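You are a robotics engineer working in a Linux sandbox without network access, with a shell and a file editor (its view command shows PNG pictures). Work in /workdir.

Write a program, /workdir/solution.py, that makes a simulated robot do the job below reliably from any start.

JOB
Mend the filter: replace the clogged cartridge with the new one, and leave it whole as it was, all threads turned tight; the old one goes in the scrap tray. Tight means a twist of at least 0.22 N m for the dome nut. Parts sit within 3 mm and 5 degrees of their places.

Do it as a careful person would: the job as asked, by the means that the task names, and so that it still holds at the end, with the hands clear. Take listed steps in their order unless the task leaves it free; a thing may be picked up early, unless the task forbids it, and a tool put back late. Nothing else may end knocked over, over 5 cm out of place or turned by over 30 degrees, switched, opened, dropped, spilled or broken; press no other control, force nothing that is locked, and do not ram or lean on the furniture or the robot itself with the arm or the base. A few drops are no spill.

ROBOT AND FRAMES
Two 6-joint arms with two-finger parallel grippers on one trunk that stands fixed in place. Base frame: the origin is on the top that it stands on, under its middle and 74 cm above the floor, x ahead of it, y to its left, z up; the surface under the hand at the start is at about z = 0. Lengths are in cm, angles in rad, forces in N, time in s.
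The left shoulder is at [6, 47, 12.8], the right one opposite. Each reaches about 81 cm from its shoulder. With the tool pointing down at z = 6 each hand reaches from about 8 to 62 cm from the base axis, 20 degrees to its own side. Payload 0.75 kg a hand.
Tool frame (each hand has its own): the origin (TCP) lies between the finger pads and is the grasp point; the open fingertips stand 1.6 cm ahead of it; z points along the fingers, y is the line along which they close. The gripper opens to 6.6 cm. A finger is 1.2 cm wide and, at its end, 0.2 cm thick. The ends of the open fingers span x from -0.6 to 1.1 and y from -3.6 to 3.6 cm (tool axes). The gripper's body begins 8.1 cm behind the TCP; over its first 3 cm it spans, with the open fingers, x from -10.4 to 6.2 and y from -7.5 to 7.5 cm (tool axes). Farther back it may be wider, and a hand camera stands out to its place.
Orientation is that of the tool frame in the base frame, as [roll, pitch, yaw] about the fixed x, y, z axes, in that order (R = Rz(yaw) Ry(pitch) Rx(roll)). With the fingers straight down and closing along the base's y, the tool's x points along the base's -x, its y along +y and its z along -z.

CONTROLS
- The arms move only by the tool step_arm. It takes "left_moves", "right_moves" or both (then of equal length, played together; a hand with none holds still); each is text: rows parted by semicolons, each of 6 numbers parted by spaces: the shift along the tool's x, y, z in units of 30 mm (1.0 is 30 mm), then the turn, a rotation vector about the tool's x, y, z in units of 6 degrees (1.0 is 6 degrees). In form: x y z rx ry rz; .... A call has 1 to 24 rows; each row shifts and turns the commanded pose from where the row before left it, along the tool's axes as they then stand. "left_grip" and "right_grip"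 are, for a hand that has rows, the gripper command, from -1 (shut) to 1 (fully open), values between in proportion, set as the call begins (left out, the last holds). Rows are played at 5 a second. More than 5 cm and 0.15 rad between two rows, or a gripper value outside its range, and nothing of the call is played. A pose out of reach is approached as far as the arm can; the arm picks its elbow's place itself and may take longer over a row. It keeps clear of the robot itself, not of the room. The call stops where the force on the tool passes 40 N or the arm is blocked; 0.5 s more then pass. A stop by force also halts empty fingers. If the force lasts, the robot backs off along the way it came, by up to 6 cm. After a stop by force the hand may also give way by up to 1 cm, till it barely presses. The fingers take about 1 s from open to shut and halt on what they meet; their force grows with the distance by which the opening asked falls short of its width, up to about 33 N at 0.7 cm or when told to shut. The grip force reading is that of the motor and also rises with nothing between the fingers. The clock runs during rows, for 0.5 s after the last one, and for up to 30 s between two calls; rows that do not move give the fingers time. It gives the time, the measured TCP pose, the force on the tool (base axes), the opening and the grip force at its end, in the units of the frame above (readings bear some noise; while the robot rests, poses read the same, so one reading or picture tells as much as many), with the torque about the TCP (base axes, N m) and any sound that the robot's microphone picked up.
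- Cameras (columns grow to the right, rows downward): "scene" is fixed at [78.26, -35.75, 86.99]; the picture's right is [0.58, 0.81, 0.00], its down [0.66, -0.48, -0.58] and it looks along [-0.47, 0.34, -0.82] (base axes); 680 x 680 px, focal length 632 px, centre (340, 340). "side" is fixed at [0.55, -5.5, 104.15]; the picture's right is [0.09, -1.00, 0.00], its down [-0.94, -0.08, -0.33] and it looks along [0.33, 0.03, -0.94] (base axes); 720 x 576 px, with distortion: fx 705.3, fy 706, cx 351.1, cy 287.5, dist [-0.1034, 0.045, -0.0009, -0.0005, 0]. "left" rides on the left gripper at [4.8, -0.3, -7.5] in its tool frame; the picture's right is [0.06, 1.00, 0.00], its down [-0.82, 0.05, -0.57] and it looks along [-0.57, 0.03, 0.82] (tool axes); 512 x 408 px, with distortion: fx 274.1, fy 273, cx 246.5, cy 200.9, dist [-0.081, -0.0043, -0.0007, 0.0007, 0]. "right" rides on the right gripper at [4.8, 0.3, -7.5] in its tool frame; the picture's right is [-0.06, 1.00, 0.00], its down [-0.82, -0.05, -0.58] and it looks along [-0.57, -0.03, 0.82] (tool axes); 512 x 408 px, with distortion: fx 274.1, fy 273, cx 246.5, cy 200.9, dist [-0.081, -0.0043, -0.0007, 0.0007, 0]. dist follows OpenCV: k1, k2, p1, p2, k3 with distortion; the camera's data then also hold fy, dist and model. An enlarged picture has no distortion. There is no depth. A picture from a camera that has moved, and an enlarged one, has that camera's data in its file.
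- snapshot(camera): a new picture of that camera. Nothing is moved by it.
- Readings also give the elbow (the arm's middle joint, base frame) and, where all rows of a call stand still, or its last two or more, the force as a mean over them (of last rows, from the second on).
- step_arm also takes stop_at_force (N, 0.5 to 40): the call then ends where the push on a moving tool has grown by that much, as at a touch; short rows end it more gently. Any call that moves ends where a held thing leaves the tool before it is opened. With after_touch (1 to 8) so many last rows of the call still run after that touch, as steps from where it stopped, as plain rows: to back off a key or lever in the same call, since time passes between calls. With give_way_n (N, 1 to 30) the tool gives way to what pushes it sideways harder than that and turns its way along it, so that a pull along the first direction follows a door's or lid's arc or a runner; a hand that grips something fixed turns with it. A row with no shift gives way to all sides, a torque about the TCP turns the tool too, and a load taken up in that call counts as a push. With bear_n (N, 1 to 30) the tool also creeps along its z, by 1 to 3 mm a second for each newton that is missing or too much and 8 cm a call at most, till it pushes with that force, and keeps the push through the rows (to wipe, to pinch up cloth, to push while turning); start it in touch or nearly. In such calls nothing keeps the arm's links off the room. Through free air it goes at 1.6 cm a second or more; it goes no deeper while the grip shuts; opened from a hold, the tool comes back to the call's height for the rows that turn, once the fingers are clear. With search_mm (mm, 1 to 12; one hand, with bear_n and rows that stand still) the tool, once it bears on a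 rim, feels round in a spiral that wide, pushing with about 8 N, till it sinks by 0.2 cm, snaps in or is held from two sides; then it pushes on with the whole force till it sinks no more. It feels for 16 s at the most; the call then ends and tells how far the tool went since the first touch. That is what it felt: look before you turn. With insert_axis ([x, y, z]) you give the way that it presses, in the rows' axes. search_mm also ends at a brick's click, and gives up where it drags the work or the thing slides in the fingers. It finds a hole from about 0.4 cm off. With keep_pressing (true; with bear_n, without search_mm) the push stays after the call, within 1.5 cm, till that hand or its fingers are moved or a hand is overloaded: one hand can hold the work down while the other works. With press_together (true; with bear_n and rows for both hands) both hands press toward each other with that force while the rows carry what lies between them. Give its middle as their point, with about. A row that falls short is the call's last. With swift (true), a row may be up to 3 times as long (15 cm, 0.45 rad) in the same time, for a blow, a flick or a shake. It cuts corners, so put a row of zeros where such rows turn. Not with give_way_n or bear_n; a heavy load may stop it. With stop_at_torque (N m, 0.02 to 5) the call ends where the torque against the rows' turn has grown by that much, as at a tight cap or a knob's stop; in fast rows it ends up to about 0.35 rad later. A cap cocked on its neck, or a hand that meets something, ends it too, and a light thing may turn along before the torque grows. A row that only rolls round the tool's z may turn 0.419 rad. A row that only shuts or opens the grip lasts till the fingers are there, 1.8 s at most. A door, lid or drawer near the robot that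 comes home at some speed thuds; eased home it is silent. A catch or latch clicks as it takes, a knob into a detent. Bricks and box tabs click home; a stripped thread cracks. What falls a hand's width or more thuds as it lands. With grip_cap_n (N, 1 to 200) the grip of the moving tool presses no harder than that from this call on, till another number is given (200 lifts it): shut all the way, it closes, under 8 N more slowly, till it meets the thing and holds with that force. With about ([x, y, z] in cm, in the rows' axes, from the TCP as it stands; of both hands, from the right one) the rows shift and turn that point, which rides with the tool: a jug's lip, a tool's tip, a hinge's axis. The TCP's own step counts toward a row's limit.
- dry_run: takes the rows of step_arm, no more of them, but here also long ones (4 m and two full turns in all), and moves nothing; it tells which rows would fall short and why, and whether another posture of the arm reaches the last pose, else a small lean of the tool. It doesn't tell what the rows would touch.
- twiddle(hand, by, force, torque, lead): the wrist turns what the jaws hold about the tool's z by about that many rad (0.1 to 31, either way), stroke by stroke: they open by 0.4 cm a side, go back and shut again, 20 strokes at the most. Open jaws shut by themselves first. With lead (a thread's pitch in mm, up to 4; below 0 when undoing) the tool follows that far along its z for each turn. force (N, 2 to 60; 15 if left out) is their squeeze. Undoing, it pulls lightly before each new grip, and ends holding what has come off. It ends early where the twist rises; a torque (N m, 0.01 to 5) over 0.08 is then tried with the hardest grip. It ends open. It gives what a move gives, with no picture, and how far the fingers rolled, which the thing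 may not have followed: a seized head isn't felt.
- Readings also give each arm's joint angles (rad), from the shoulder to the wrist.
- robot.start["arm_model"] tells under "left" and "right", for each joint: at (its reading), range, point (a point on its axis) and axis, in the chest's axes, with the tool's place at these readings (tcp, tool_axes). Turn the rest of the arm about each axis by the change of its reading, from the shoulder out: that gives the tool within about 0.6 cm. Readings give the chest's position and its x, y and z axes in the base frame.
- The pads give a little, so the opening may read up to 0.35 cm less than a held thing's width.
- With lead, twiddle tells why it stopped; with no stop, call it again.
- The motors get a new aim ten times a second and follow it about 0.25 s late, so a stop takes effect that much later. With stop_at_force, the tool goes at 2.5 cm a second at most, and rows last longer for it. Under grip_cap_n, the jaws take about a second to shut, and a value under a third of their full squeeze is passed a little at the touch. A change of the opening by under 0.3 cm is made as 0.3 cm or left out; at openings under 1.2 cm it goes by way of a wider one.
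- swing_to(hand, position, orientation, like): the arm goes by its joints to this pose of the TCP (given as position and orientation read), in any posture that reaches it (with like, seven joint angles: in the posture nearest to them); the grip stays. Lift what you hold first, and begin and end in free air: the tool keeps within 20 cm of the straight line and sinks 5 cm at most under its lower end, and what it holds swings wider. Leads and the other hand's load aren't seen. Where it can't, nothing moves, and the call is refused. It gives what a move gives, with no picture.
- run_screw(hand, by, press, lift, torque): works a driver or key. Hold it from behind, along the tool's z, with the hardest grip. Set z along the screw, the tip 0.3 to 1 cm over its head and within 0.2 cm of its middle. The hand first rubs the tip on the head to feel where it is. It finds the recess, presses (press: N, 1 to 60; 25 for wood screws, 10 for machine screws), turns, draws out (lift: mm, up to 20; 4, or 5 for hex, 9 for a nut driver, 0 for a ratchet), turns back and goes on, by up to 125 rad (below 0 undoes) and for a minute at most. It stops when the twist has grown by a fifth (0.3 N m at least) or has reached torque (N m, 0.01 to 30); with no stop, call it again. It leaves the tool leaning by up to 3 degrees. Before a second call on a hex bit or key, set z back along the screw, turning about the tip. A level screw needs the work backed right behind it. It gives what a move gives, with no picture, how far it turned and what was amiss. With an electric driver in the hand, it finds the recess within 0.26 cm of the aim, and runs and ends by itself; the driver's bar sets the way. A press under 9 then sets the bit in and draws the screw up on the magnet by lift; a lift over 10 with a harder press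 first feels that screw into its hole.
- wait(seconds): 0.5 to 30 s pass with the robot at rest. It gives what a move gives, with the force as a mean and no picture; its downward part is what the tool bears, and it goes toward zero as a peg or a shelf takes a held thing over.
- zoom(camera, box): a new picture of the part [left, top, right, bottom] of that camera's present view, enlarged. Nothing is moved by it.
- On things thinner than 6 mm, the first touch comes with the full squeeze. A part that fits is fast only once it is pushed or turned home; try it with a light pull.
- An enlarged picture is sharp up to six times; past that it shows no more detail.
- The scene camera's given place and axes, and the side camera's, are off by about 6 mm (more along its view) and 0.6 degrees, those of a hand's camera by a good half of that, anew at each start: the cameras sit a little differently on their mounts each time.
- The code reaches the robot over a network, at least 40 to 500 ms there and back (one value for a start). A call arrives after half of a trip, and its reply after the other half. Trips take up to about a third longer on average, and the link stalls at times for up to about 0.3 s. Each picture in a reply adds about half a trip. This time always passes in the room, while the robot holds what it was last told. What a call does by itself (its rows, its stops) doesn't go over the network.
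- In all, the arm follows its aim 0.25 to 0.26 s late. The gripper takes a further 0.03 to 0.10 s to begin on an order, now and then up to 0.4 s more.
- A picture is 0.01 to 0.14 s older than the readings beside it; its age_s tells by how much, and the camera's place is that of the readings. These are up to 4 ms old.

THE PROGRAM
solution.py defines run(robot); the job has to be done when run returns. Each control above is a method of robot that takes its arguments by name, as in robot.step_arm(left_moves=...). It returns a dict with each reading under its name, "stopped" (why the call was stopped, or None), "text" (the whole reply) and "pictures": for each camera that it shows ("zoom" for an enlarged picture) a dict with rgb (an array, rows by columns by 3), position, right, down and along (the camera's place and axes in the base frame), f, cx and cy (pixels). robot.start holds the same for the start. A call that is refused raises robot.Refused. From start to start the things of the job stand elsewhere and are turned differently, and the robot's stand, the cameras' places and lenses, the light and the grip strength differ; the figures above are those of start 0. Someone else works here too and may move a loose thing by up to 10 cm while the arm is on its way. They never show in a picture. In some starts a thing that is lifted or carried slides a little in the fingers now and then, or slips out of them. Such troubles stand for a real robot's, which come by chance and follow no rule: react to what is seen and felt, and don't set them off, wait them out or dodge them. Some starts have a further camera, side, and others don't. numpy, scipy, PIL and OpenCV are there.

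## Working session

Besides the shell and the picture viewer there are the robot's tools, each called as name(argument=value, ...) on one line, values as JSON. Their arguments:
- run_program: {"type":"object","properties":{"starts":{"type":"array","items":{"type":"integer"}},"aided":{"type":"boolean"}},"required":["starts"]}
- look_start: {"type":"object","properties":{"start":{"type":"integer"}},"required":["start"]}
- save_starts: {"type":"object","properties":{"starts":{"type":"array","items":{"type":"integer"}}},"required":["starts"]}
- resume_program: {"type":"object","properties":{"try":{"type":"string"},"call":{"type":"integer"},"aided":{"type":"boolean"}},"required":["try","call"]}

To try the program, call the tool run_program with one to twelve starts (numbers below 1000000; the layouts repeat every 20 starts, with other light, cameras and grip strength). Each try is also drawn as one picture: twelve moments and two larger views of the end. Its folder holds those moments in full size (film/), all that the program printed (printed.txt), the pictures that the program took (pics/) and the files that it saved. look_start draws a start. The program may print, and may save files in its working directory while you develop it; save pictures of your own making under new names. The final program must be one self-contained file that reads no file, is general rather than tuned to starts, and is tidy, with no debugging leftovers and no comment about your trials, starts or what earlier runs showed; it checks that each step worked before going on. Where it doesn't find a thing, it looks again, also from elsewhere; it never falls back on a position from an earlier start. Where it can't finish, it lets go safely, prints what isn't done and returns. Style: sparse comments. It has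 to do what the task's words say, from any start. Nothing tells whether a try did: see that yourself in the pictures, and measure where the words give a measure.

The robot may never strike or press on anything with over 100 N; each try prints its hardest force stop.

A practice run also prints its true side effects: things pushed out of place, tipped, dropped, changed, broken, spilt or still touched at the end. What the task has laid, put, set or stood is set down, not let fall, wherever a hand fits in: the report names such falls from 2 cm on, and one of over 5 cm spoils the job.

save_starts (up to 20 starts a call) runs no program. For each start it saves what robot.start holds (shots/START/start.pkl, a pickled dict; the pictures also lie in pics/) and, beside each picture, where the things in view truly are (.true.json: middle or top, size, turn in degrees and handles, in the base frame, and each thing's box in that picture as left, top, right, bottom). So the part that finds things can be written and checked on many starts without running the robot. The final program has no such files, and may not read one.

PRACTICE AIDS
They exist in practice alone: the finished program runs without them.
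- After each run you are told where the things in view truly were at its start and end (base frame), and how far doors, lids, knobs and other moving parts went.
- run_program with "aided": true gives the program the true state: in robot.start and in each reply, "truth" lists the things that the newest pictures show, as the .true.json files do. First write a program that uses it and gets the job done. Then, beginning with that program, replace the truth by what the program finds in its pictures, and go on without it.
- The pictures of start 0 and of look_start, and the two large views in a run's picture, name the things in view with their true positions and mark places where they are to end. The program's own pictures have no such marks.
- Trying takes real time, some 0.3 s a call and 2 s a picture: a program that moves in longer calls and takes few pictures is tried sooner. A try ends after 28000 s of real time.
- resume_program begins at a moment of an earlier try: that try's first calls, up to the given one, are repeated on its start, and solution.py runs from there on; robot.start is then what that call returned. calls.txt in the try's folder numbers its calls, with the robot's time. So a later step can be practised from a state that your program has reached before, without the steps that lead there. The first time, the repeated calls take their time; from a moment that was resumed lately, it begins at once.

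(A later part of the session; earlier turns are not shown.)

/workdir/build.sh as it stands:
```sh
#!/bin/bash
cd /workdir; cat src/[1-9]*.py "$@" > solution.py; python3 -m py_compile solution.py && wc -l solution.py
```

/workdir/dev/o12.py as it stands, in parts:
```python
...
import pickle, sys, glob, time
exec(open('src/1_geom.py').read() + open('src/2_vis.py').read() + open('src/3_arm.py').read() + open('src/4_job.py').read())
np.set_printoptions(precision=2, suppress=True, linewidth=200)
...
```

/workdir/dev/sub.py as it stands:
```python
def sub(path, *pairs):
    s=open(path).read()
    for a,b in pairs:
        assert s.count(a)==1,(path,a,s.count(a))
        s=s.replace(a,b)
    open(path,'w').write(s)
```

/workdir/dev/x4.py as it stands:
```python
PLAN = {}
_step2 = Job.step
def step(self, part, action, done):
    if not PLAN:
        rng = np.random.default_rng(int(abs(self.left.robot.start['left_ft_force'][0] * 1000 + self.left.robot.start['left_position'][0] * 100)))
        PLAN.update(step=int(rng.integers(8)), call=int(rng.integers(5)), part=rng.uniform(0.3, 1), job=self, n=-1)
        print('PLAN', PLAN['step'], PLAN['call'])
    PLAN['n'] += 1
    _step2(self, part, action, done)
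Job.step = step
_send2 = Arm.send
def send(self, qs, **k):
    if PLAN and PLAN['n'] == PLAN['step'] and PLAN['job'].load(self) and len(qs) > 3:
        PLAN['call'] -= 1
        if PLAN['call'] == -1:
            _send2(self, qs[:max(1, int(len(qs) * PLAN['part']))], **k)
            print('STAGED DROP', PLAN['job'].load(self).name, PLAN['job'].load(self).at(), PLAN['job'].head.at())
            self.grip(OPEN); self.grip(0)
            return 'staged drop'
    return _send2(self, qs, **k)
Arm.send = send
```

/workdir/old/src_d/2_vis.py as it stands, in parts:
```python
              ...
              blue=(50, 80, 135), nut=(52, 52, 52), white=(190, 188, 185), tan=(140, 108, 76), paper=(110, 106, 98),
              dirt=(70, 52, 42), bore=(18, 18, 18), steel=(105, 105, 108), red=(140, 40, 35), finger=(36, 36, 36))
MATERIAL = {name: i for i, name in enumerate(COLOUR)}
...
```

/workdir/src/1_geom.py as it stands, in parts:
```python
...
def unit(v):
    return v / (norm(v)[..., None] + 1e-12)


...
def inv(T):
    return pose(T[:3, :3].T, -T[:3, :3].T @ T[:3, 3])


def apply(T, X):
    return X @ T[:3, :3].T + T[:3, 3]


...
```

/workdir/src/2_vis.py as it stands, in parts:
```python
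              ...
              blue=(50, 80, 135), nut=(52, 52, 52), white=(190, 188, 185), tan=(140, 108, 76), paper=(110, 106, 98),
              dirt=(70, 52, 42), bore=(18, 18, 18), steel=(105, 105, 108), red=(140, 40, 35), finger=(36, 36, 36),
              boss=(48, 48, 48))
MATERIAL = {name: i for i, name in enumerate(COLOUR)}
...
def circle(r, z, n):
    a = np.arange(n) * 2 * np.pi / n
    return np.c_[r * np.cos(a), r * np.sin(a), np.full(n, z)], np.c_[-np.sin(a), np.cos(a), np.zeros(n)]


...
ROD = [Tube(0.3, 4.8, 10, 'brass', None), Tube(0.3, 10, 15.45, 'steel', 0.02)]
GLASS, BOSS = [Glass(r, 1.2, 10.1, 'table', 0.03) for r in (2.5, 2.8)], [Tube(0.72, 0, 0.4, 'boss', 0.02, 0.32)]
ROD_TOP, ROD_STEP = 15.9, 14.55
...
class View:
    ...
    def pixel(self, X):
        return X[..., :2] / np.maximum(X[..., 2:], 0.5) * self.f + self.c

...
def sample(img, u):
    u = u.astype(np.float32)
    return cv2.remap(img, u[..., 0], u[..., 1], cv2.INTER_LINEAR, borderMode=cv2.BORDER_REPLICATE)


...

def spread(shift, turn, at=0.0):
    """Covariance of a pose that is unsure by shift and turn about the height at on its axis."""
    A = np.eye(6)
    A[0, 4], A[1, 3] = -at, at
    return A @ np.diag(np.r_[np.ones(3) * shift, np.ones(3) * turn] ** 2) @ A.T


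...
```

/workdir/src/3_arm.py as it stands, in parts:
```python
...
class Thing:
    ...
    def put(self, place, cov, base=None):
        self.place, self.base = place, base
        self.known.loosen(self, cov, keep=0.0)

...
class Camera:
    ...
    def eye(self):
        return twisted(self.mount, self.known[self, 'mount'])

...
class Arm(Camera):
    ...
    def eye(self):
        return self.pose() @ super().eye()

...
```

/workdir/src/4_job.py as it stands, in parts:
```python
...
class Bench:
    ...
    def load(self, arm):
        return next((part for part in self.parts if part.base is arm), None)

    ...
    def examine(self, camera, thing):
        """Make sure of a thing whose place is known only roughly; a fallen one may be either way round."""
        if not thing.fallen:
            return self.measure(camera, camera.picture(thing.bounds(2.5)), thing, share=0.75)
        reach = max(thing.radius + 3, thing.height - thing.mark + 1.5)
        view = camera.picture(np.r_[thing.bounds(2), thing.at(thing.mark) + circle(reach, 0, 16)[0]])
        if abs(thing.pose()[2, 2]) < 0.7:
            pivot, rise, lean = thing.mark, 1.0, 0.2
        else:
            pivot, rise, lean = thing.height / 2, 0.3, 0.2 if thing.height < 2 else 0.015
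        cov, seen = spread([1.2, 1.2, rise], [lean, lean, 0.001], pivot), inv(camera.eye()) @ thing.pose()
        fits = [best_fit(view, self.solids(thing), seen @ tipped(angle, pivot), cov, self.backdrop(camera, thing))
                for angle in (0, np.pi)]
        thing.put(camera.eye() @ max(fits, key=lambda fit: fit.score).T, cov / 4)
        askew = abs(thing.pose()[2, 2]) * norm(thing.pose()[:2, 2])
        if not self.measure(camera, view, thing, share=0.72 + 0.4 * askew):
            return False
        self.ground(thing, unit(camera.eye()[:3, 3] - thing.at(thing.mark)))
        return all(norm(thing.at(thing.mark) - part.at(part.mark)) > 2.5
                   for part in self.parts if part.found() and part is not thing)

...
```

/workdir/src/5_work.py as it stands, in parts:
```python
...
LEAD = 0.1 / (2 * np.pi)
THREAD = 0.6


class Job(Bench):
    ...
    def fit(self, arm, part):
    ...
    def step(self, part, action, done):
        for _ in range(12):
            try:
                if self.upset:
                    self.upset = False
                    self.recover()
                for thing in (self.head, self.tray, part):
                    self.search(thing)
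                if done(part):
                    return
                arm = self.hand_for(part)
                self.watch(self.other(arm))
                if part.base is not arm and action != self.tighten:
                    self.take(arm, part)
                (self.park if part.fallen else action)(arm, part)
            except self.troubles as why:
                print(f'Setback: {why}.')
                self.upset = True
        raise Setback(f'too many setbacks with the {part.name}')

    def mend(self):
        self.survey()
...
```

```bash
cd /workdir; python3 - <<'E'
import sys; sys.path.insert(0,'dev')
from sub import sub
sub('src/2_vis.py',
(''', finger=(36, 36, 36),
              boss=(48, 48, 48))''',''', finger=(36, 36, 36))'''),
("'boss', 0.02, 0.32","'nut', 0.02, 0.32"),
('''def spread(''','''def boss_shade(view, T):
    """Evidence for or against a pose in which the nut's boss faces the camera: it shades the face around it."""
    if unit(inv(T)[:3, 3])[2] > -0.55:
        return 0.0
    rings = np.array([circle(0.56, 0.2, 40)[0], circle(0.87, 0.4, 40)[0]])
    top, around = sample(view.img, view.pixel(apply(T, rings))).mean((1, 2))
    return np.sign(top - 1.08 * around)


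def spread('''))
sub('src/4_job.py',
('''        thing.put(camera.eye() @ max(fits, key=lambda fit: fit.score).T, cov / 4)
''','''        best = max(fits, key=lambda fit: fit.score + (thing is self.nut and boss_shade(view, fit.T)))
        thing.put(camera.eye() @ best.T, cov / 4)
'''))
sub('src/5_work.py',
('''        for _ in range(12):
            try:
''','''        deadline = self.readings['t'] + PATIENCE
        for _ in range(12):
            try:
'''),
('''                self.upset = True
        raise''','''                self.upset = True
                if self.readings['t'] > deadline:
                    break
        raise'''),
("THREAD = 0.6\n","THREAD = 0.6\nPATIENCE = 800\n"))
E
grep -h "DONE fit dome local" runs/02[5-8]_*/printed.txt | cut -c20-80 | head -12; echo; grep -h "DONE fit dome local" runs/039_*/printed.txt | cut -c20-80; python3 dev/show.py a38 4 330 035_start104 v133 v134 034_start107 $(grep "left pressure disc ok" runs/034_start107/printed.txt | sed -n 3,4p | grep -o " v[0-9]* " | tr -d '\n')
```

```text
 [-0.03 -0.01  3.93] true rel [0.  0.1 1.4]

 [ 0.01 -0.05  3.93] true rel [0.  0.  1.4]
 [ 0.02 -0.06  3.91] true rel [0.  0.  1.4]
 [-0.05 -0.06  3.97] true rel [0.1 0.1 1.4]
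 [ 0.01 -0.02  3.88] true rel [0.  0.1 1.4]
 [-0.01 -0.03  3.89] true rel [0.  0.  1.4]
 [0.01 0.01 3.9 ] true rel [0.  0.  1.4]
 [0.02 0.05 3.86] true rel [0.1 0.1 1.4]
 [-0.08 -0.05  3.9 ] true rel [0.  0.  1.4]
 [-0.03  0.03  3.89] true rel [0.  0.1 1.4]
 [0.03 0.01 3.86] true rel [0.  0.1 1.4]
```

View /workdir/my/a38.png

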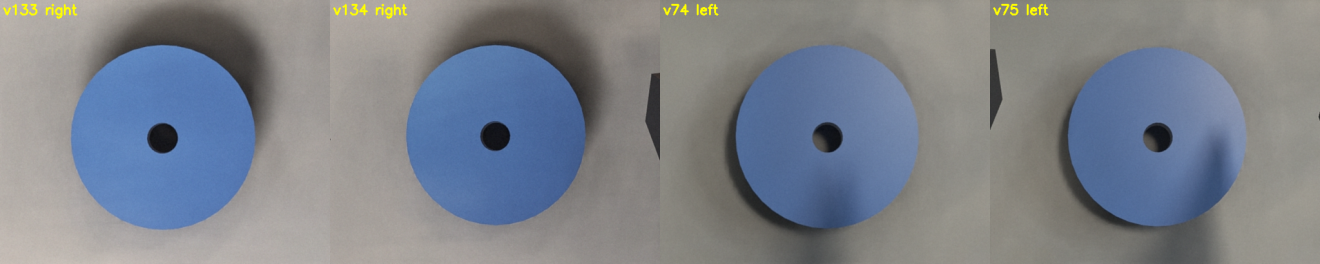

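```bash
cd /workdir; python3 - <<'E'
import sys; sys.path.insert(0,'dev')
from sub import sub
sub('dev/x4.py',("        print('PLAN'","        PLAN['step'] = {1: 4, 6: 2, 3: 0}.get(PLAN['step'], PLAN['step']); PLAN['call'] = PLAN['call'] or 2\n        print('PLAN'"))
E
grep PLAN runs/039_start126/printed.txt; ./build.sh dev/hook.py dev/full.py dev/x4.py; python3 -c "import solution"; rm -f runs/038_start102/data.pkl; du -sh runs
```

```text
PLAN 7 1
1606 solution.py
7.8G	runs
```

run_program(starts=[126,130,131,132,133,134,135,136,137,138], aided=true)

```text
start 126: the program ran to its end; ended at 1291 s after 546 calls; force stops 0; side effects: none; picture: runs/040_start126/film.png
truly, at the start (base frame, cm): filter head middle [35.3, 1.0, 8.0], turned -86.0 degrees; new cartridge middle [31.6, 15.5, 4.0], turned -90.0 degrees; pressure disc middle [35.3, 1.0, 13.4], turned -86.0 degrees; filter dome middle [35.3, 1.0, 9.4], turned -86.0 degrees; dome nut middle [35.3, 1.0, 15.4], turned -86.0 degrees; clogged cartridge middle [35.3, 1.0, 8.8], turned -86.0 degrees; scrap top [35.5, -30.8, 0.4], turned -98.0 degrees; scrap tray middle [35.5, -30.8, 1.8], turned -98.0 degrees; filter leaflet middle [58.8, 23.0, 13.3], turned -90.0 degrees
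truly, at the end (base frame, cm): 
the dome nut, tighten the dome nut.
                                                                                                                                                                                                                                                                                                                                                                                                                                                                                                                                                                                                                                                                                                                                                                                                                                                                                                                                                                                                                                                                                                                                                                                                                                                                                                                                                                                                                                                                                                                                                                                                                                                                                                                                                                                                                                                                                                                                                                                                                                                                                                                                                                                                                                                                                                                                                                                                                       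                                                                         
END t 1291.2 left ['fit the dome nut', 'tighten the dome nut']

start 130: the program ran to its end; ended at 1105 s after 521 calls; force stops 0; side effects: none; picture: runs/040_start130/film.png
truly, at the start (base frame, cm): filter head middle [26.9, 12.8, 8.0], turned -86.0 degrees; new cartridge middle [21.7, 27.0, 4.0], turned -101.0 degrees; pressure disc middle [26.9, 12.8, 13.4], turned -86.0 degrees; filter dome middle [26.9, 12.8, 9.4], turned -86.0 degrees; dome nut middle [26.9, 12.8, 15.4], turned -86.0 degrees; clogged cartridge middle [26.9, 12.8, 8.8], turned -86.0 degrees; scrap top [23.3, -21.2, 0.4], turned -88.0 degrees; filter leaflet middle [47.8, 30.2, 13.3], turned -95.0 degrees; scrap tray middle [23.3, -21.2, 1.8], turned -88.0 degrees
truly, at the end (base frame, cm): filter head middle [26.9, 12.8, 8.0], turned -87.0 degrees; new cartridge middle [26.9, 12.8, 8.8], turned -85.0 degrees; pressure disc middle [26.9, 12.8, 13.4], turned -86.0 degrees; filter dome middle [26.9, 12.8, 9.4], turned -86.0 degrees; dome nut middle [26.9, 12.8, 15.4], turned 21.0 degrees; clogged cartridge middle [23.7, -21.1, 4.4], turned -101.0 degrees; scrap top [23.3, -21.2, 0.4], turned -88.0 degrees; filter leaflet middle [47.8, 30.2, 13.3], turned -95.0 degrees; scrap tray middle [23.3, -21.2, 1.8], turned -88.0 degrees
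me nut local [ 0.    0.   14.69] true rel [0.  0.  7.4]
The filter is mended.
                                                                                                                                                                                                                                                                                                                                                                                                                                                                                                                                                                                                                                                                                                                                                                                                                                                                                                                                                                                                                                                                                                                                                                                                                                                                                                                                                                                                                                                                                                                                                                                                                                                                                                                                                                                                                                                                                                                                                                                                                                                                                                                                                                                                                                                                                                                                                                                                                  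                                                                              
END t 1104.5 left []

start 131: the program ran to its end; ended at 1111 s after 557 calls; force stops 0; side effects: none; picture: runs/040_start131/film.png
truly, at the start (base frame, cm): filter head middle [30.5, 1.7, 8.0], turned -98.0 degrees; new cartridge middle [27.2, 23.5, 4.0], turned -106.0 degrees; pressure disc middle [30.5, 1.7, 13.4], turned -98.0 degrees; filter dome middle [30.5, 1.7, 9.4], turned -98.0 degrees; dome nut middle [30.5, 1.7, 15.4], turned -98.0 degrees; clogged cartridge middle [30.5, 1.7, 8.8], turned -98.0 degrees; scrap top [29.1, -17.9, 0.4], turned -92.0 degrees; scrap tray middle [29.1, -17.9, 1.8], turned -92.0 degrees; filter leaflet middle [51.3, 31.0, 13.3], turned -91.0 degrees
truly, at the end (base frame, cm): filter head middle [30.5, 1.7, 8.0], turned -98.0 degrees; new cartridge middle [30.5, 1.6, 8.8], turned -119.0 degrees; pressure disc middle [30.4, 1.7, 13.4], turned -107.0 degrees; filter dome middle [30.6, 1.7, 9.4], turned 142.0 degrees; dome nut middle [30.5, 1.7, 15.4], turned -8.0 degrees; clogged cartridge middle [29.3, -17.9, 4.4], turned -110.0 degrees; scrap top [29.4, -18.0, 0.4], turned -94.0 degrees; filter leaflet middle [51.3, 31.0, 13.3], turned -91.0 degrees; scrap tray middle [29.4, -18.0, 1.8], turned -94.0 degrees
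me nut local [ 0.    0.   14.69] true rel [0.  0.  7.4]
The filter is mended.
                                                                                                                                                                                                                                                                                                                                                                                                                                                                                                                                                                                                                                                                                                                                                                                                                                                                                                                                                                                                                                                                                                                                                                                                                                                                                                                                                                                                                                                                                                                                                                                                                                                                                                                                                                                                                                                                                                                                                                                                                                                                                                                                                                                                                                                                                                                                                                                                                  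                                                                              
END t 1110.9 left []

start 132: the program ran to its end; ended at 816 s after 463 calls; force stops 0; side effects: none; picture: runs/040_start132/film.png
truly, at the start (base frame, cm): filter head middle [38.4, 2.6, 8.0], turned -100.0 degrees; new cartridge middle [33.6, 22.9, 4.0], turned -128.0 degrees; pressure disc middle [38.4, 2.6, 13.4], turned -100.0 degrees; filter dome middle [38.4, 2.6, 9.4], turned -100.0 degrees; dome nut middle [38.4, 2.6, 15.4], turned -100.0 degrees; clogged cartridge middle [38.4, 2.6, 8.8], turned -100.0 degrees; scrap top [36.0, -24.0, 0.4], turned -87.0 degrees; scrap tray middle [36.0, -24.0, 1.8], turned -87.0 degrees; filter leaflet middle [58.4, 24.2, 13.3], turned -92.0 degrees
truly, at the end (base frame, cm): filter head middle [38.4, 2.6, 8.0], turned -100.0 degrees; new cartridge middle [38.3, 2.6, 8.8], turned -140.0 degrees; pressure disc middle [38.5, 2.5, 13.4], turned -103.0 degrees; filter dome middle [38.4, 2.6, 9.4], turned -98.0 degrees; dome nut middle [38.4, 2.6, 15.4], turned 6.0 degrees; clogged cartridge middle [35.9, -24.2, 4.4], turned -119.0 degrees; scrap top [36.0, -24.0, 0.4], turned -87.0 degrees; scrap tray middle [36.0, -24.0, 1.8], turned -87.0 degrees; filter leaflet middle [58.4, 24.2, 13.3], turned -92.0 degrees
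ome nut local [ 0.    0.   14.68] true rel [0.  0.  7.4]
The filter is mended.
                                                                                                                                                                                                                                                                                                                                                                                                                                                                                                                                                                                                                                                                                                                                                                                                                                                                                                                                                                                                                                                                                                                                                                                                                                                                                                                                                                                                                                                                                                                                                                                                                                                                                                                                                                                                                                                                                                                                                                                                                                                                                                                                                                                                                                                                                                                                                                                                                 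                                                                               
END t 816.0 left []

start 133: the program ran to its end; ended at 1191 s after 624 calls; force stops 0; side effects: none; picture: runs/040_start133/film.png
truly, at the start (base frame, cm): filter head middle [19.8, 1.5, 8.0], turned -82.0 degrees; new cartridge middle [15.6, 27.1, 4.0], turned -105.0 degrees; pressure disc middle [19.8, 1.5, 13.4], turned -82.0 degrees; filter dome middle [19.8, 1.5, 9.4], turned -82.0 degrees; dome nut middle [19.8, 1.5, 15.4], turned -82.0 degrees; clogged cartridge middle [19.8, 1.5, 8.8], turned -82.0 degrees; scrap top [21.7, -20.6, 0.4], turned -112.0 degrees; filter leaflet middle [40.7, 35.2, 13.3], turned -86.0 degrees; scrap tray middle [21.7, -20.6, 1.8], turned -112.0 degrees
truly, at the end (base frame, cm): filter head middle [19.8, 1.5, 8.0], turned -82.0 degrees; new cartridge middle [19.9, 1.5, 8.8], turned -114.0 degrees; pressure disc middle [19.8, 1.5, 13.4], turned -82.0 degrees; filter dome middle [19.9, 1.5, 9.4], turned -83.0 degrees; dome nut middle [26.6, 12.2, 0.8], turned 127.0 degrees; clogged cartridge middle [21.6, -20.8, 4.4], turned -97.0 degrees; scrap top [21.7, -20.6, 0.4], turned -112.0 degrees; filter leaflet middle [40.7, 35.2, 13.3], turned -86.0 degrees; scrap tray middle [21.7, -20.6, 1.8], turned -112.0 degrees
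the dome nut, tighten the dome nut.
                                                                                                                                                                                                                                                                                                                                                                                                                                                                                                                                                                                                                                                                                                                                                                                                                                                                                                                                                                                                                                                                                                                                                                                                                                                                                                                                                                                                                                                                                                                                                                                                                                                                                                                                                                                                                                                                                                                                                                                                                                                                                                                                                                                                                                                                                                                                                                                                                                                            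                                    
END t 1190.5 left ['fit the dome nut', 'tighten the dome nut']

start 134: the program ran to its end; ended at 906 s after 457 calls; force stops 0; side effects: none; picture: runs/040_start134/film.png
truly, at the start (base frame, cm): filter head middle [20.9, 2.8, 8.0], turned -87.0 degrees; new cartridge middle [17.8, 17.6, 4.0], turned -104.0 degrees; pressure disc middle [20.9, 2.8, 13.4], turned -87.0 degrees; filter dome middle [20.9, 2.8, 9.4], turned -87.0 degrees; dome nut middle [20.9, 2.8, 15.4], turned -87.0 degrees; clogged cartridge middle [20.9, 2.8, 8.8], turned -87.0 degrees; scrap top [23.6, -31.0, 0.4], turned -93.0 degrees; filter leaflet middle [40.8, 23.8, 13.3], turned -84.0 degrees; scrap tray middle [23.6, -31.0, 1.8], turned -93.0 degrees
truly, at the end (base frame, cm): filter head middle [20.9, 2.8, 8.0], turned -86.0 degrees; new cartridge middle [21.0, 2.9, 8.8], turned -106.0 degrees; pressure disc middle [20.9, 2.9, 13.4], turned -104.0 degrees; filter dome middle [20.9, 2.8, 9.4], turned -87.0 degrees; dome nut middle [20.9, 2.8, 15.4], turned 17.0 degrees; clogged cartridge middle [23.4, -30.9, 4.4], turned -116.0 degrees; scrap top [23.6, -31.0, 0.4], turned -93.0 degrees; filter leaflet middle [40.8, 23.8, 13.3], turned -84.0 degrees; scrap tray middle [23.6, -31.0, 1.8], turned -93.0 degrees
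ome nut local [ 0.    0.   14.69] true rel [0.  0.  7.4]
The filter is mended.
                                                                                                                                                                                                                                                                                                                                                                                                                                                                                                                                                                                                                                                                                                                                                                                                                                                                                                                                                                                                                                                                                                                                                                                                                                                                                                                                                                                                                                                                                                                                                                                                                                                                                                                                                                                                                                                                                                                                                                                                                                                                                                                                                                                                                                                                                                                                                                                                                 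                                                                               
END t 905.6 left []

start 135: the program ran to its end; ended at 1202 s after 565 calls; force stops 0; side effects: none; picture: runs/040_start135/film.png
truly, at the start (base frame, cm): filter head middle [36.6, 4.4, 8.0], turned -100.0 degrees; new cartridge middle [31.0, 22.3, 4.0], turned -99.0 degrees; pressure disc middle [36.6, 4.4, 13.4], turned -100.0 degrees; filter dome middle [36.6, 4.4, 9.4], turned -100.0 degrees; dome nut middle [36.6, 4.4, 15.4], turned -100.0 degrees; clogged cartridge middle [36.6, 4.4, 8.8], turned -100.0 degrees; scrap top [38.8, -26.0, 0.4], turned -100.0 degrees; scrap tray middle [38.8, -26.0, 1.8], turned -100.0 degrees; filter leaflet middle [57.8, 26.6, 13.3], turned -94.0 degrees
truly, at the end (base frame, cm): filter head middle [36.6, 4.4, 8.0], turned -100.0 degrees; new cartridge middle [36.6, 4.5, 8.8], turned -102.0 degrees; pressure disc middle [36.6, 4.3, 13.4], turned -101.0 degrees; filter dome middle [36.6, 4.4, 9.4], turned -100.0 degrees; dome nut middle [36.6, 4.4, 15.4], turned -32.0 degrees; clogged cartridge middle [39.0, -25.5, 4.4], turned -123.0 degrees; scrap top [38.8, -26.0, 0.4], turned -100.0 degrees; scrap tray middle [38.8, -26.0, 1.8], turned -100.0 degrees; filter leaflet middle [57.8, 26.6, 13.3], turned -94.0 degrees
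me nut local [ 0.    0.   14.67] true rel [0.  0.  7.4]
The filter is mended.
                                                                                                                                                                                                                                                                                                                                                                                                                                                                                                                                                                                                                                                                                                                                                                                                                                                                                                                                                                                                                                                                                                                                                                                                                                                                                                                                                                                                                                                                                                                                                                                                                                                                                                                                                                                                                                                                                                                                                                                                                                                                                                                                                                                                                                                                                                                                                                                                                  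                                                                              
END t 1201.9 left []

start 136: the program ran to its end; ended at 899 s after 491 calls; force stops 0; side effects: none; picture: runs/040_start136/film.png
truly, at the start (base frame, cm): filter head middle [37.1, 0.3, 8.0], turned -102.0 degrees; new cartridge middle [31.7, 23.5, 4.0], turned -118.0 degrees; pressure disc middle [37.1, 0.3, 13.4], turned -102.0 degrees; filter dome middle [37.1, 0.3, 9.4], turned -102.0 degrees; dome nut middle [37.1, 0.3, 15.4], turned -102.0 degrees; clogged cartridge middle [37.1, 0.3, 8.8], turned -102.0 degrees; scrap top [38.4, -21.9, 0.4], turned -69.0 degrees; scrap tray middle [38.4, -21.9, 1.8], turned -69.0 degrees; filter leaflet middle [59.1, 32.4, 13.3], turned -90.0 degrees
truly, at the end (base frame, cm): filter head middle [37.1, 0.3, 8.0], turned -102.0 degrees; new cartridge middle [37.2, 0.3, 8.8], turned -133.0 degrees; pressure disc middle [37.2, 0.4, 13.4], turned -105.0 degrees; filter dome middle [37.1, 0.4, 9.4], turned -102.0 degrees; dome nut middle [37.1, 0.3, 15.4], turned 137.0 degrees; clogged cartridge middle [38.6, -21.9, 4.4], turned -121.0 degrees; scrap top [38.4, -21.9, 0.4], turned -69.0 degrees; scrap tray middle [38.4, -21.9, 1.8], turned -69.0 degrees; filter leaflet middle [59.1, 32.4, 13.3], turned -90.0 degrees
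ome nut local [ 0.    0.   14.69] true rel [0.  0.  7.4]
The filter is mended.
                                                                                                                                                                                                                                                                                                                                                                                                                                                                                                                                                                                                                                                                                                                                                                                                                                                                                                                                                                                                                                                                                                                                                                                                                                                                                                                                                                                                                                                                                                                                                                                                                                                                                                                                                                                                                                                                                                                                                                                                                                                                                                                                                                                                                                                                                                                                                                                                                 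                                                                               
END t 898.8 left []

start 137: the program ran to its end; ended at 1102 s after 573 calls; force stops 0; side effects: none; picture: runs/040_start137/film.png
truly, at the start (base frame, cm): filter head middle [31.5, -8.2, 8.0], turned -67.0 degrees; new cartridge middle [27.1, 14.2, 4.0], turned -102.0 degrees; pressure disc middle [31.5, -8.2, 13.4], turned -67.0 degrees; filter dome middle [31.5, -8.2, 9.4], turned -67.0 degrees; dome nut middle [31.5, -8.2, 15.4], turned -67.0 degrees; clogged cartridge middle [31.5, -8.2, 8.8], turned -67.0 degrees; scrap top [30.1, -31.6, 0.4], turned -122.0 degrees; scrap tray middle [30.1, -31.6, 1.8], turned -122.0 degrees; filter leaflet middle [53.4, 21.9, 13.3], turned -87.0 degrees
truly, at the end (base frame, cm): filter head middle [31.5, -8.2, 8.0], turned -67.0 degrees; new cartridge middle [31.6, -8.3, 8.8], turned -111.0 degrees; pressure disc middle [31.5, -8.2, 13.4], turned -143.0 degrees; filter dome middle [31.5, -8.2, 9.4], turned -64.0 degrees; dome nut middle [31.5, -8.2, 15.4], turned 34.0 degrees; clogged cartridge middle [30.3, -31.3, 4.4], turned -91.0 degrees; scrap top [30.2, -31.6, 0.4], turned -122.0 degrees; scrap tray middle [30.2, -31.6, 1.8], turned -122.0 degrees; filter leaflet middle [53.4, 21.9, 13.3], turned -87.0 degrees
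me nut local [ 0.    0.   14.68] true rel [0.  0.  7.4]
The filter is mended.
                                                                                                                                                                                                                                                                                                                                                                                                                                                                                                                                                                                                                                                                                                                                                                                                                                                                                                                                                                                                                                                                                                                                                                                                                                                                                                                                                                                                                                                                                                                                                                                                                                                                                                                                                                                                                                                                                                                                                                                                                                                                                                                                                                                                                                                                                                                                                                                                                  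                                                                              
END t 1102.0 left []

start 138: the program ran to its end; ended at 1388 s after 894 calls; force stops 0; side effects: none; picture: runs/040_start138/film.png
truly, at the start (base frame, cm): filter head middle [36.1, -0.3, 8.0], turned -97.0 degrees; new cartridge middle [31.1, 13.7, 4.0], turned -70.0 degrees; pressure disc middle [36.1, -0.3, 13.4], turned -97.0 degrees; filter dome middle [36.1, -0.3, 9.4], turned -97.0 degrees; dome nut middle [36.1, -0.3, 15.4], turned -97.0 degrees; clogged cartridge middle [36.1, -0.3, 8.8], turned -97.0 degrees; scrap top [40.9, -27.5, 0.4], turned -108.0 degrees; scrap tray middle [40.9, -27.5, 1.8], turned -108.0 degrees; filter leaflet middle [55.1, 24.2, 13.3], turned -88.0 degrees
truly, at the end (base frame, cm): filter head middle [36.1, -0.3, 8.0], turned -97.0 degrees; new cartridge middle [36.1, -0.3, 8.8], turned -78.0 degrees; pressure disc middle [16.8, -26.1, 0.6], turned -94.0 degrees; filter dome middle [7.4, -17.8, 5.4], turned -123.0 degrees; dome nut middle [23.7, -11.9, 0.8], turned 59.0 degrees; clogged cartridge middle [40.7, -27.8, 4.4], turned -125.0 degrees; scrap top [40.9, -27.5, 0.4], turned -108.0 degrees; scrap tray middle [40.9, -27.5, 1.8], turned -108.0 degrees; filter leaflet middle [55.1, 24.2, 13.3], turned -88.0 degrees
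                                                                                                                                                                                                                                                                                                                                                                                                                                                                                                                                                                                                                                                                                                                                                                                                                                                                                                                                                                                                                                                                                                                                                                                                                                                                                                                                                                                                                                                                                                                                                                                                                                                                                                                                                                                                                                                                                                                                                                                                                                                                                                                                                                                                                                                                                                                                                                                                                                                                                           
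END t 1388.4 left ['fit the pressure disc', 'fit the dome', 'fit the dome nut', 'tighten the dome nut']
```

```bash
cd /workdir; for s in 126 130 131 132 133 134 135 136 137 138; do echo == $s; grep -E "STAGED|Setback|Given|SOUND|STOPPED.*left the|FIRM" runs/040_start$s/printed.txt | grep -v "staged drop" | cut -c1-100 | uniq -c | cut -c6-; done; awk '/STAGED/{p=1} p' runs/040_start126/printed.txt | grep -v "settle\|CHECKPOINT\|(side|scene) .* NO" | sed 's/jump \[[^]]*\] //' | cut -c1-130 | head -22
```

```text
== 126
 1 Setback: the dome nut is not where it was thought to be.
 1 STAGED DROP dome nut [ 23.58 -17.21  15.43] [35.14  1.01 -0.01]
10 Setback: the dome nut is not where it was thought to be.
 1 Given up: too many setbacks with the dome nut. Not done: fit the dome nut, tighten the dome nut.
== 130
 1 STAGED DROP new cartridge [22.98 27.04  8.53] [28.3  12.69 -0.  ]
 1   FIRM 0.42 0.43 by 0.187 lag -0.003 3.2
== 131
 1 STAGED DROP dome nut [19.13 13.9   7.19] [31.22  1.37 -0.  ]
 1   STOPPED stopped in row 7 (right hand): the held thing left the tool; the commanded pose is now the
 1 Setback: the right arm was stopped: stopped in row 7 (right hand): the held thing left the tool; the
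 1   STOPPED stopped in row 7 (right hand): the held thing left the tool; the commanded pose is now the
 1 Setback: the right arm was stopped: stopped in row 7 (right hand): the held thing left the tool; the
 1   FIRM 0.42 0.42 by 0.305 lag 0.007 3.28
== 132
 1 STAGED DROP pressure disc [38.24  2.28 17.66] [38.29  2.31 -0.01]
 1 Setback: the dome nut is not where it was thought to be.
 1   FIRM 0.42 0.43 by 0.216 lag 0.006 3.26
== 133
 1 STAGED DROP dome nut [10.85 15.96 17.7 ] [19.82  1.54 -0.01]
11 Setback: the dome nut is not where it was thought to be.
 1 Given up: too many setbacks with the dome nut. Not done: fit the dome nut, tighten the dome nut.
== 134
 1 Setback: the pressure disc is not where it was thought to be.
 1 STAGED DROP dome nut [20.42  3.13 15.57] [20.47  3.06 -0.01]
 1   FIRM 0.42 0.42 by 0.066 lag -0.002 3.24
== 135
 1 STAGED DROP dome nut [29.26  9.99 17.79] [38.03  4.67 -0.  ]
 1 Setback: the dome nut is not where it seemed to be.
 1   STOPPED stopped in row 24 (right hand): the held thing left the tool; the commanded pose is now th
 1 Setback: the right arm was stopped: stopped in row 24 (right hand): the held thing left the tool; th
 1   FIRM 0.42 0.42 by 0.302 lag -0.003 3.25
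== 136
 1 STAGED DROP dome nut [ 23.02 -10.08  17.11] [36.92  0.17 -0.01]
 1   FIRM 0.42 0.42 by 0.270 lag -0.002 3.19
== 137
 1 STAGED DROP pressure disc [  6.86 -17.97   3.46] [31.99 -7.96  0.01]
 1   FIRM 0.42 0.44 by 0.424 lag -0.002 3.19
== 138
 1   STOPPED stopped in row 7 (right hand): the held thing left the tool; the commanded pose is now the
 1 Setback: the right arm was stopped: stopped in row 7 (right hand): the held thing left the tool; the
 1 Setback: the pressure disc is not where it was thought to be.
11 Setback: the fingers missed the pressure disc.
 1 Given up: too many setbacks with the pressure disc. Not done: fit the pressure disc, fit the dome, f
STAGED DROP dome nut [ 23.58 -17.21  15.43] [35.14  1.01 -0.01]
Setback: the right arm was stopped: staged drop.
  t825 v104 f101 side dome nut ok 1.00/150 at [ 20.96 -13.31   0.87] tilt 179.5  
  t833 v106 f104 right dome nut ok 0.89/125 at [ 21.03 -13.73   1.02] tilt 175.4  
  t837 v107 f107 right dome nut ok 0.89/126 at [ 21.02 -13.72   0.99] tilt 175.5  
  t855 v108 f108 right dome nut NO 1.00/15 at [ 21.05 -13.7    0.75] tilt 180.0  
  t855 v108 f109 right dome nut NO 1.00/15 at [ 21.05 -13.7    0.75] tilt 180.0  
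Setback: the dome nut is not where it was thought to be.
  t872 v110 f112 side dome nut ok 1.00/150 at [ 20.97 -13.31   0.87] tilt 179.5  
  t880 v112 f115 right dome nut ok 0.89/125 at [ 21.   -13.72   0.97] tilt 175.5  
  t884 v113 f118 right dome nut ok 0.87/123 at [ 21.02 -13.72   0.98] tilt 174.8  
  t903 v114 f119 right dome nut NO 1.00/20 at [ 21.05 -13.69   0.75] tilt 180.0  
  t903 v114 f120 right dome nut NO 1.00/20 at [ 21.05 -13.69   0.75] tilt 180.0  
Setback: the dome nut is not where it was thought to be.
  t918 v116 f123 side dome nut ok 1.00/150 at [ 20.97 -13.33   0.87] tilt 179.5  
  t927 v118 f126 right dome nut ok 0.86/121 at [ 21.01 -13.72   0.97] tilt 174.8  
  t930 v119 f129 right dome nut ok 0.89/127 at [ 21.03 -13.74   1.02] tilt 174.2  
  t950 v120 f130 right dome nut NO 1.00/20 at [ 21.07 -13.71   0.75] tilt 180.0  
  t950 v120 f131 right dome nut NO 1.00/20 at [ 21.07 -13.71   0.75] tilt 180.0  
Setback: the dome nut is not where it was thought to be.
  t966 v122 f134 side dome nut ok 1.00/150 at [ 20.97 -13.32   0.87] tilt 179.5  
  t974 v124 f137 right dome nut ok 0.87/122 at [ 21.01 -13.77   0.93] tilt 175.7  
```

```bash
cd /workdir; awk '/STAGED/{p=1} p' runs/040_start133/printed.txt | grep -v "settle\|CHECKPOINT\|(side|scene) .* NO" | sed 's/jump \[[^]]*\] //' | cut -c1-130 | head -10; echo; grep -B8 -A32 "left the tool" runs/040_start138/printed.txt | sed 's/jump \[[^]]*\] //' | cut -c1-150 | head -24; echo ...; grep -B16 -m1 "fingers missed" runs/040_start138/printed.txt | sed 's/jump \[[^]]*\] //' | cut -c1-150
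```

```text
STAGED DROP dome nut [10.85 15.96 17.7 ] [19.82  1.54 -0.01]
Setback: the left arm was stopped: staged drop.
  t635 v95 f93 side dome nut NO 0.51/75 at [37.17 16.46  0.73] tilt 16.2 true [26.6, 12.2, 0.8] 180 127.0 
  t635 v96 f96 side dome nut NO 0.57/86 at [ 2.93 -2.97  0.79] tilt 23.1 true [26.6, 12.2, 0.8] 180 127.0 
  t635 v97 f99 side dome nut NO 0.61/54 at [15.16  3.37  0.63] tilt 7.3 true [26.6, 12.2, 0.8] 180 127.0 
  t635 v98 f102 side dome nut NO 0.62/20 at [20.34  8.81  0.74] tilt 168.2 true [26.6, 12.2, 0.8] 180 127.0 
  t635 v99 f105 side dome nut NO 0.64/78 at [ 2.32 -3.87  1.67] tilt 104.3 true [26.6, 12.2, 0.8] 180 127.0 
  t635 v100 f108 side dome nut NO 0.72/87 at [37.49 15.79  1.06] tilt 67.3 true [26.6, 12.2, 0.8] 180 127.0 
  t635 v101 f111 side dome nut NO 0.86/102 at [34.23 18.14  1.74] tilt 119.4 true [26.6, 12.2, 0.8] 180 127.0 
  t635 v102 f114 side dome nut NO 0.57/76 at [ 14.68 -25.83   1.69] tilt 95.8 true [26.6, 12.2, 0.8] 180 127.0 

  settle right [34.98 -0.53 23.41] calls 0 err [ 0.06  0.02 -0.3 ] deg [-0.2 -0.4 -0.5] F [0. 1. 1.]
  settle right [34.98 -0.53 17.41] calls 1 err [ 0.01  0.04 -0.23] deg [-0.  -0.4 -0. ] F [-2. -5. -2.]
  t202 v26 f20 right filter head ok 0.92/192 at [35.46 -0.14  7.95] tilt 0.1 true [36.1, -0.3, 8.0] 0 -97.0 
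  settle right [35.01 -0.5  17.41] calls 0 err [ 0.01 -0.02 -0.24] deg [-0.1 -0.5 -0.1] F [-2. -5. -2.]
  settle right [35.01 -0.5  11.71] calls 3 err [-0.01  0.04 -0.05] deg [ 0.1  0.1 -0.1] F [ 2.  2. -1.]
  t209 v27 f21 right filter head ok 0.98/148 at [35.45 -0.17  7.95] tilt 0.1 true [36.1, -0.3, 8.0] 0 -97.0 
  settle right [35.   -0.53 11.71] calls 0 err [ 0.04  0.04 -0.06] deg [0.1 0.1 0. ] F [ 2.  2. -1.]
  t221 v28 f22 right dome ok 0.98/412 at [35.44 -0.34 22.14] tilt 0.3 true [36.1, -0.5, 22.2] 0 -97.0 [-2.93  0.01  7.19]
  STOPPED stopped in row 7 (right hand): the held thing left the tool; the commanded pose is now the measured one | t: 230.0 left_position: [29.86, 37
Setback: the right arm was stopped: stopped in row 7 (right hand): the held thing left the tool; the commanded pose is now the measured one.
  t238 v30 f25 side dome NO 0.49/50 at [42.33  1.01  5.32] tilt 1.8 true [17.5, -20.1, 5.4] 0 -81.0 
  t238 v31 f28 side dome NO 0.34/64 at [68.77 24.56  5.31] tilt 0.1 true [17.5, -20.1, 5.4] 0 -81.0 
  t238 v32 f31 side dome NO 0.33/63 at [68.67 24.5   5.43] tilt 0.3 true [17.5, -20.1, 5.4] 0 -81.0 
  t238 v33 f34 side dome NO 0.31/78 at [ 19.2  -19.66   1.44] tilt 94.9 true [17.5, -20.1, 5.4] 0 -81.0 
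  t238 v34 f37 side dome NO 0.62/80 at [40.29 -4.64  0.42] tilt 114.3 true [17.5, -20.1, 5.4] 0 -81.0 
  t238 v35 f40 side dome NO 0.49/96 at [61.18 22.81  2.95] tilt 92.0 true [17.5, -20.1, 5.4] 0 -81.0 
  t238 v36 f43 side dome NO 0.34/68 at [49.09 29.68  2.17] tilt 90.6 true [17.5, -20.1, 5.4] 0 -81.0 
  t238 v38 f46 scene dome NO 0.18/19 at [27.18  4.91  5.34] tilt 0.0 true [17.5, -20.1, 5.4] 0 -81.0 
  t238 v39 f49 scene dome ok 0.99/184 at [ 16.75 -20.65   5.44] tilt 0.5 true [17.5, -20.1, 5.4] 0 -81.0 
  t258 v40 f52 right dome ok 0.93/352 at [ 17.05 -19.33   5.08] tilt 8.9 true [17.5, -20.1, 5.4] 0 -81.0 
  t262 v41 f55 right dome ok 0.87/374 at [ 17.07 -20.03   5.24] tilt 0.9 true [17.5, -20.1, 5.4] 0 -81.0 
  t281 v42 f56 right dome ok 0.94/402 at [ 17.03 -19.99   5.25] tilt 0.1 true [17.5, -20.1, 5.4] 0 -81.0 
  settle right [ 17.31 -20.76  15.32] calls 0 err [-0.04  0.05  0.03] deg [-0.1 -0.6 -0.3] F [-2. -1. -0.]
  settle right [ 17.31 -20.76  12.12] calls 1 err [0.13 0.14 0.  ] deg [-0.  -0.4 -0.2] F [ 4.  3. -2.]
...
CHECKPOINT fit_disc call 268 t 517.7
  t531 v77 f92 right pressure disc ok 1.00/97 at [ 21.05 -21.76   0.62] tilt 0.0 true [21.5, -21.9, 0.6] 0 -96.0 
  settle right [ 20.6  -22.13  11.78] calls 0 err [-0.11  0.3  -0.12] deg [0.2 0.1 0.2] F [1. 6. 1.]
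  settle right [ 20.6  -22.13   5.78] calls 1 err [-0.02  0.17  0.05] deg [0.  0.1 0.1] F [ 3.  5. -2.]
  t533 v78 f93 right pressure disc NO 0.00/0 at [ 21.05 -21.76   0.62] tilt 0.0 true [16.8, -26.1, 0.6] 0 -94.0 
  t533 v78 f94 right pressure disc NO 0.00/0 at [ 21.05 -21.76   0.62] tilt 0.0 true [16.8, -26.1, 0.6] 0 -94.0 
Setback: the pressure disc is not where it was thought to be.
  t542 v80 f95 side pressure disc ok 0.96/146 at [ 17.08 -26.04   0.6 ] tilt 0.0 true [16.8, -26.1, 0.6] 0 -94.0 
  t550 v82 f96 right pressure disc ok 0.91/126 at [ 16.38 -26.05   0.6 ] tilt 0.0 true [16.8, -26.1, 0.6] 0 -94.0 
  settle right [ 15.96 -26.45  11.77] calls 1 err [-0.11  0.15  0.18] deg [0.3 0.4 0.5] F [-1. -1.  1.]
  settle right [ 15.96 -26.45   5.77] calls 1 err [-0.17  0.16  0.07] deg [ 0.3 -0.1  0.2] F [ 1.  3. -3.]
  t554 v83 f97 right pressure disc ok 1.00/97 at [ 16.38 -26.03   0.6 ] tilt 0.0 true [16.8, -26.1, 0.6] 0 -94.0 
  settle right [ 15.96 -26.43   5.77] calls 0 err [-0.16  0.12  0.05] deg [ 0.2 -0.1  0.3] F [ 1.  3. -3.]
  settle right [ 15.96 -26.43   1.77] calls 10 err [-0.08  0.11  2.64] deg [-0.   0.   0.1] F [0. 2. 4.]
  t564 v84 f98 right pressure disc ok 1.00/97 at [ 16.37 -26.02   0.6 ] tilt 0.0 true [16.8, -26.1, 0.6] 0 -94.0 
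  settle right [ 15.95 -26.42   1.77] calls 10 err [-0.11  0.03  2.81] deg [ 0.1 -0.1  0.3] F [-0. -1. -0.]
Setback: the fingers missed the pressure disc.
```

```bash
cd /workdir; python3 - <<'E'
import pickle,glob,numpy as np
np.set_printoptions(precision=2,suppress=True)
s=pickle.load(open(sorted(glob.glob('shots/*/start.pkl'))[0],'rb'))
for side in ('left','right'):
    m=s['arm_model'][side]
    js=m['joints'] if 'joints' in m else m
    print(side,[j['range'] for j in js] if isinstance(js,list) else {k:(v.get('range') if isinstance(v,dict) else None) for k,v in js.items()})
d=pickle.load(open('runs/040_start138/data.pkl','rb'))
for m in d['moves']:
    if 553<m['t']<560: print(m['t'],m['sent'],m['q'],m['F'])
E
grep -n "55[5-7]\.[0-9]" runs/040_start138/calls.txt | cut -c1-300 | head -4; awk '/STAGED/{p=1} p' runs/040_start133/printed.txt | grep -E "left dome nut|Setback" | sed 's/jump \[[^]]*\] //' | cut -c1-130 | head -7
```

```text
left {'at': None, 'range': None, 'point': None, 'axis': None, 'slides': None, 'tcp': None, 'tool_axes': None}
right {'at': None, 'range': None, 'point': None, 'axis': None, 'slides': None, 'tcp': None, 'tool_axes': None}
553.9 [ 1.34 -0.49  2.7  -0.53  0.56 -2.23] [ 1.35 -0.47  2.7  -0.53  0.56 -2.23] [ 0.8  2.6 -2.9]
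556.3 [ 1.34 -0.33  2.77 -0.8   0.36 -1.94] [ 1.35 -0.42  2.72 -0.59  0.5  -2.15] [-0.9  1.   4.3]
557.2 [ 1.33 -0.3   2.8  -0.83  0.33 -1.91] [ 1.35 -0.42  2.72 -0.59  0.5  -2.15] [-0.2  0.6  3.7]
558.1 [ 1.33 -0.3   2.81 -0.83  0.33 -1.91] [ 1.35 -0.42  2.72 -0.59  0.5  -2.15] [-1.1  0.2  4.3]
559.0 [ 1.33 -0.3   2.81 -0.83  0.33 -1.91] [ 1.35 -0.42  2.73 -0.6   0.49 -2.15] [0.5 1.6 3.7]
559.9 [ 1.33 -0.3   2.81 -0.83  0.33 -1.91] [ 1.35 -0.42  2.73 -0.6   0.49 -2.15] [0.  0.5 2.5]
289:289 556.3 s step_arm
290:290 557.2 s step_arm
Setback: the left arm was stopped: staged drop.
  t652 v106 f123 left dome nut ok 0.96/134 at [26.62 12.19  0.92] tilt 177.8 true [26.6, 12.2, 0.8] 180 127.0 
  t656 v107 f126 left dome nut ok 0.95/134 at [26.63 12.13  0.94] tilt 178.1 true [26.6, 12.2, 0.8] 180 127.0 
  t671 v108 f127 left dome nut NO 1.00/33 at [26.65 12.11  0.75] tilt nan true [26.6, 12.2, 0.8] 180 127.0 
  t671 v108 f128 left dome nut NO 1.00/33 at [26.65 12.11  0.75] tilt nan true [26.6, 12.2, 0.8] 180 127.0 
Setback: the dome nut is not where it was thought to be.
  t703 v121 f161 left dome nut ok 0.93/132 at [26.63 12.27  0.92] tilt 177.4 true [26.6, 12.2, 0.8] 180 127.0 
```

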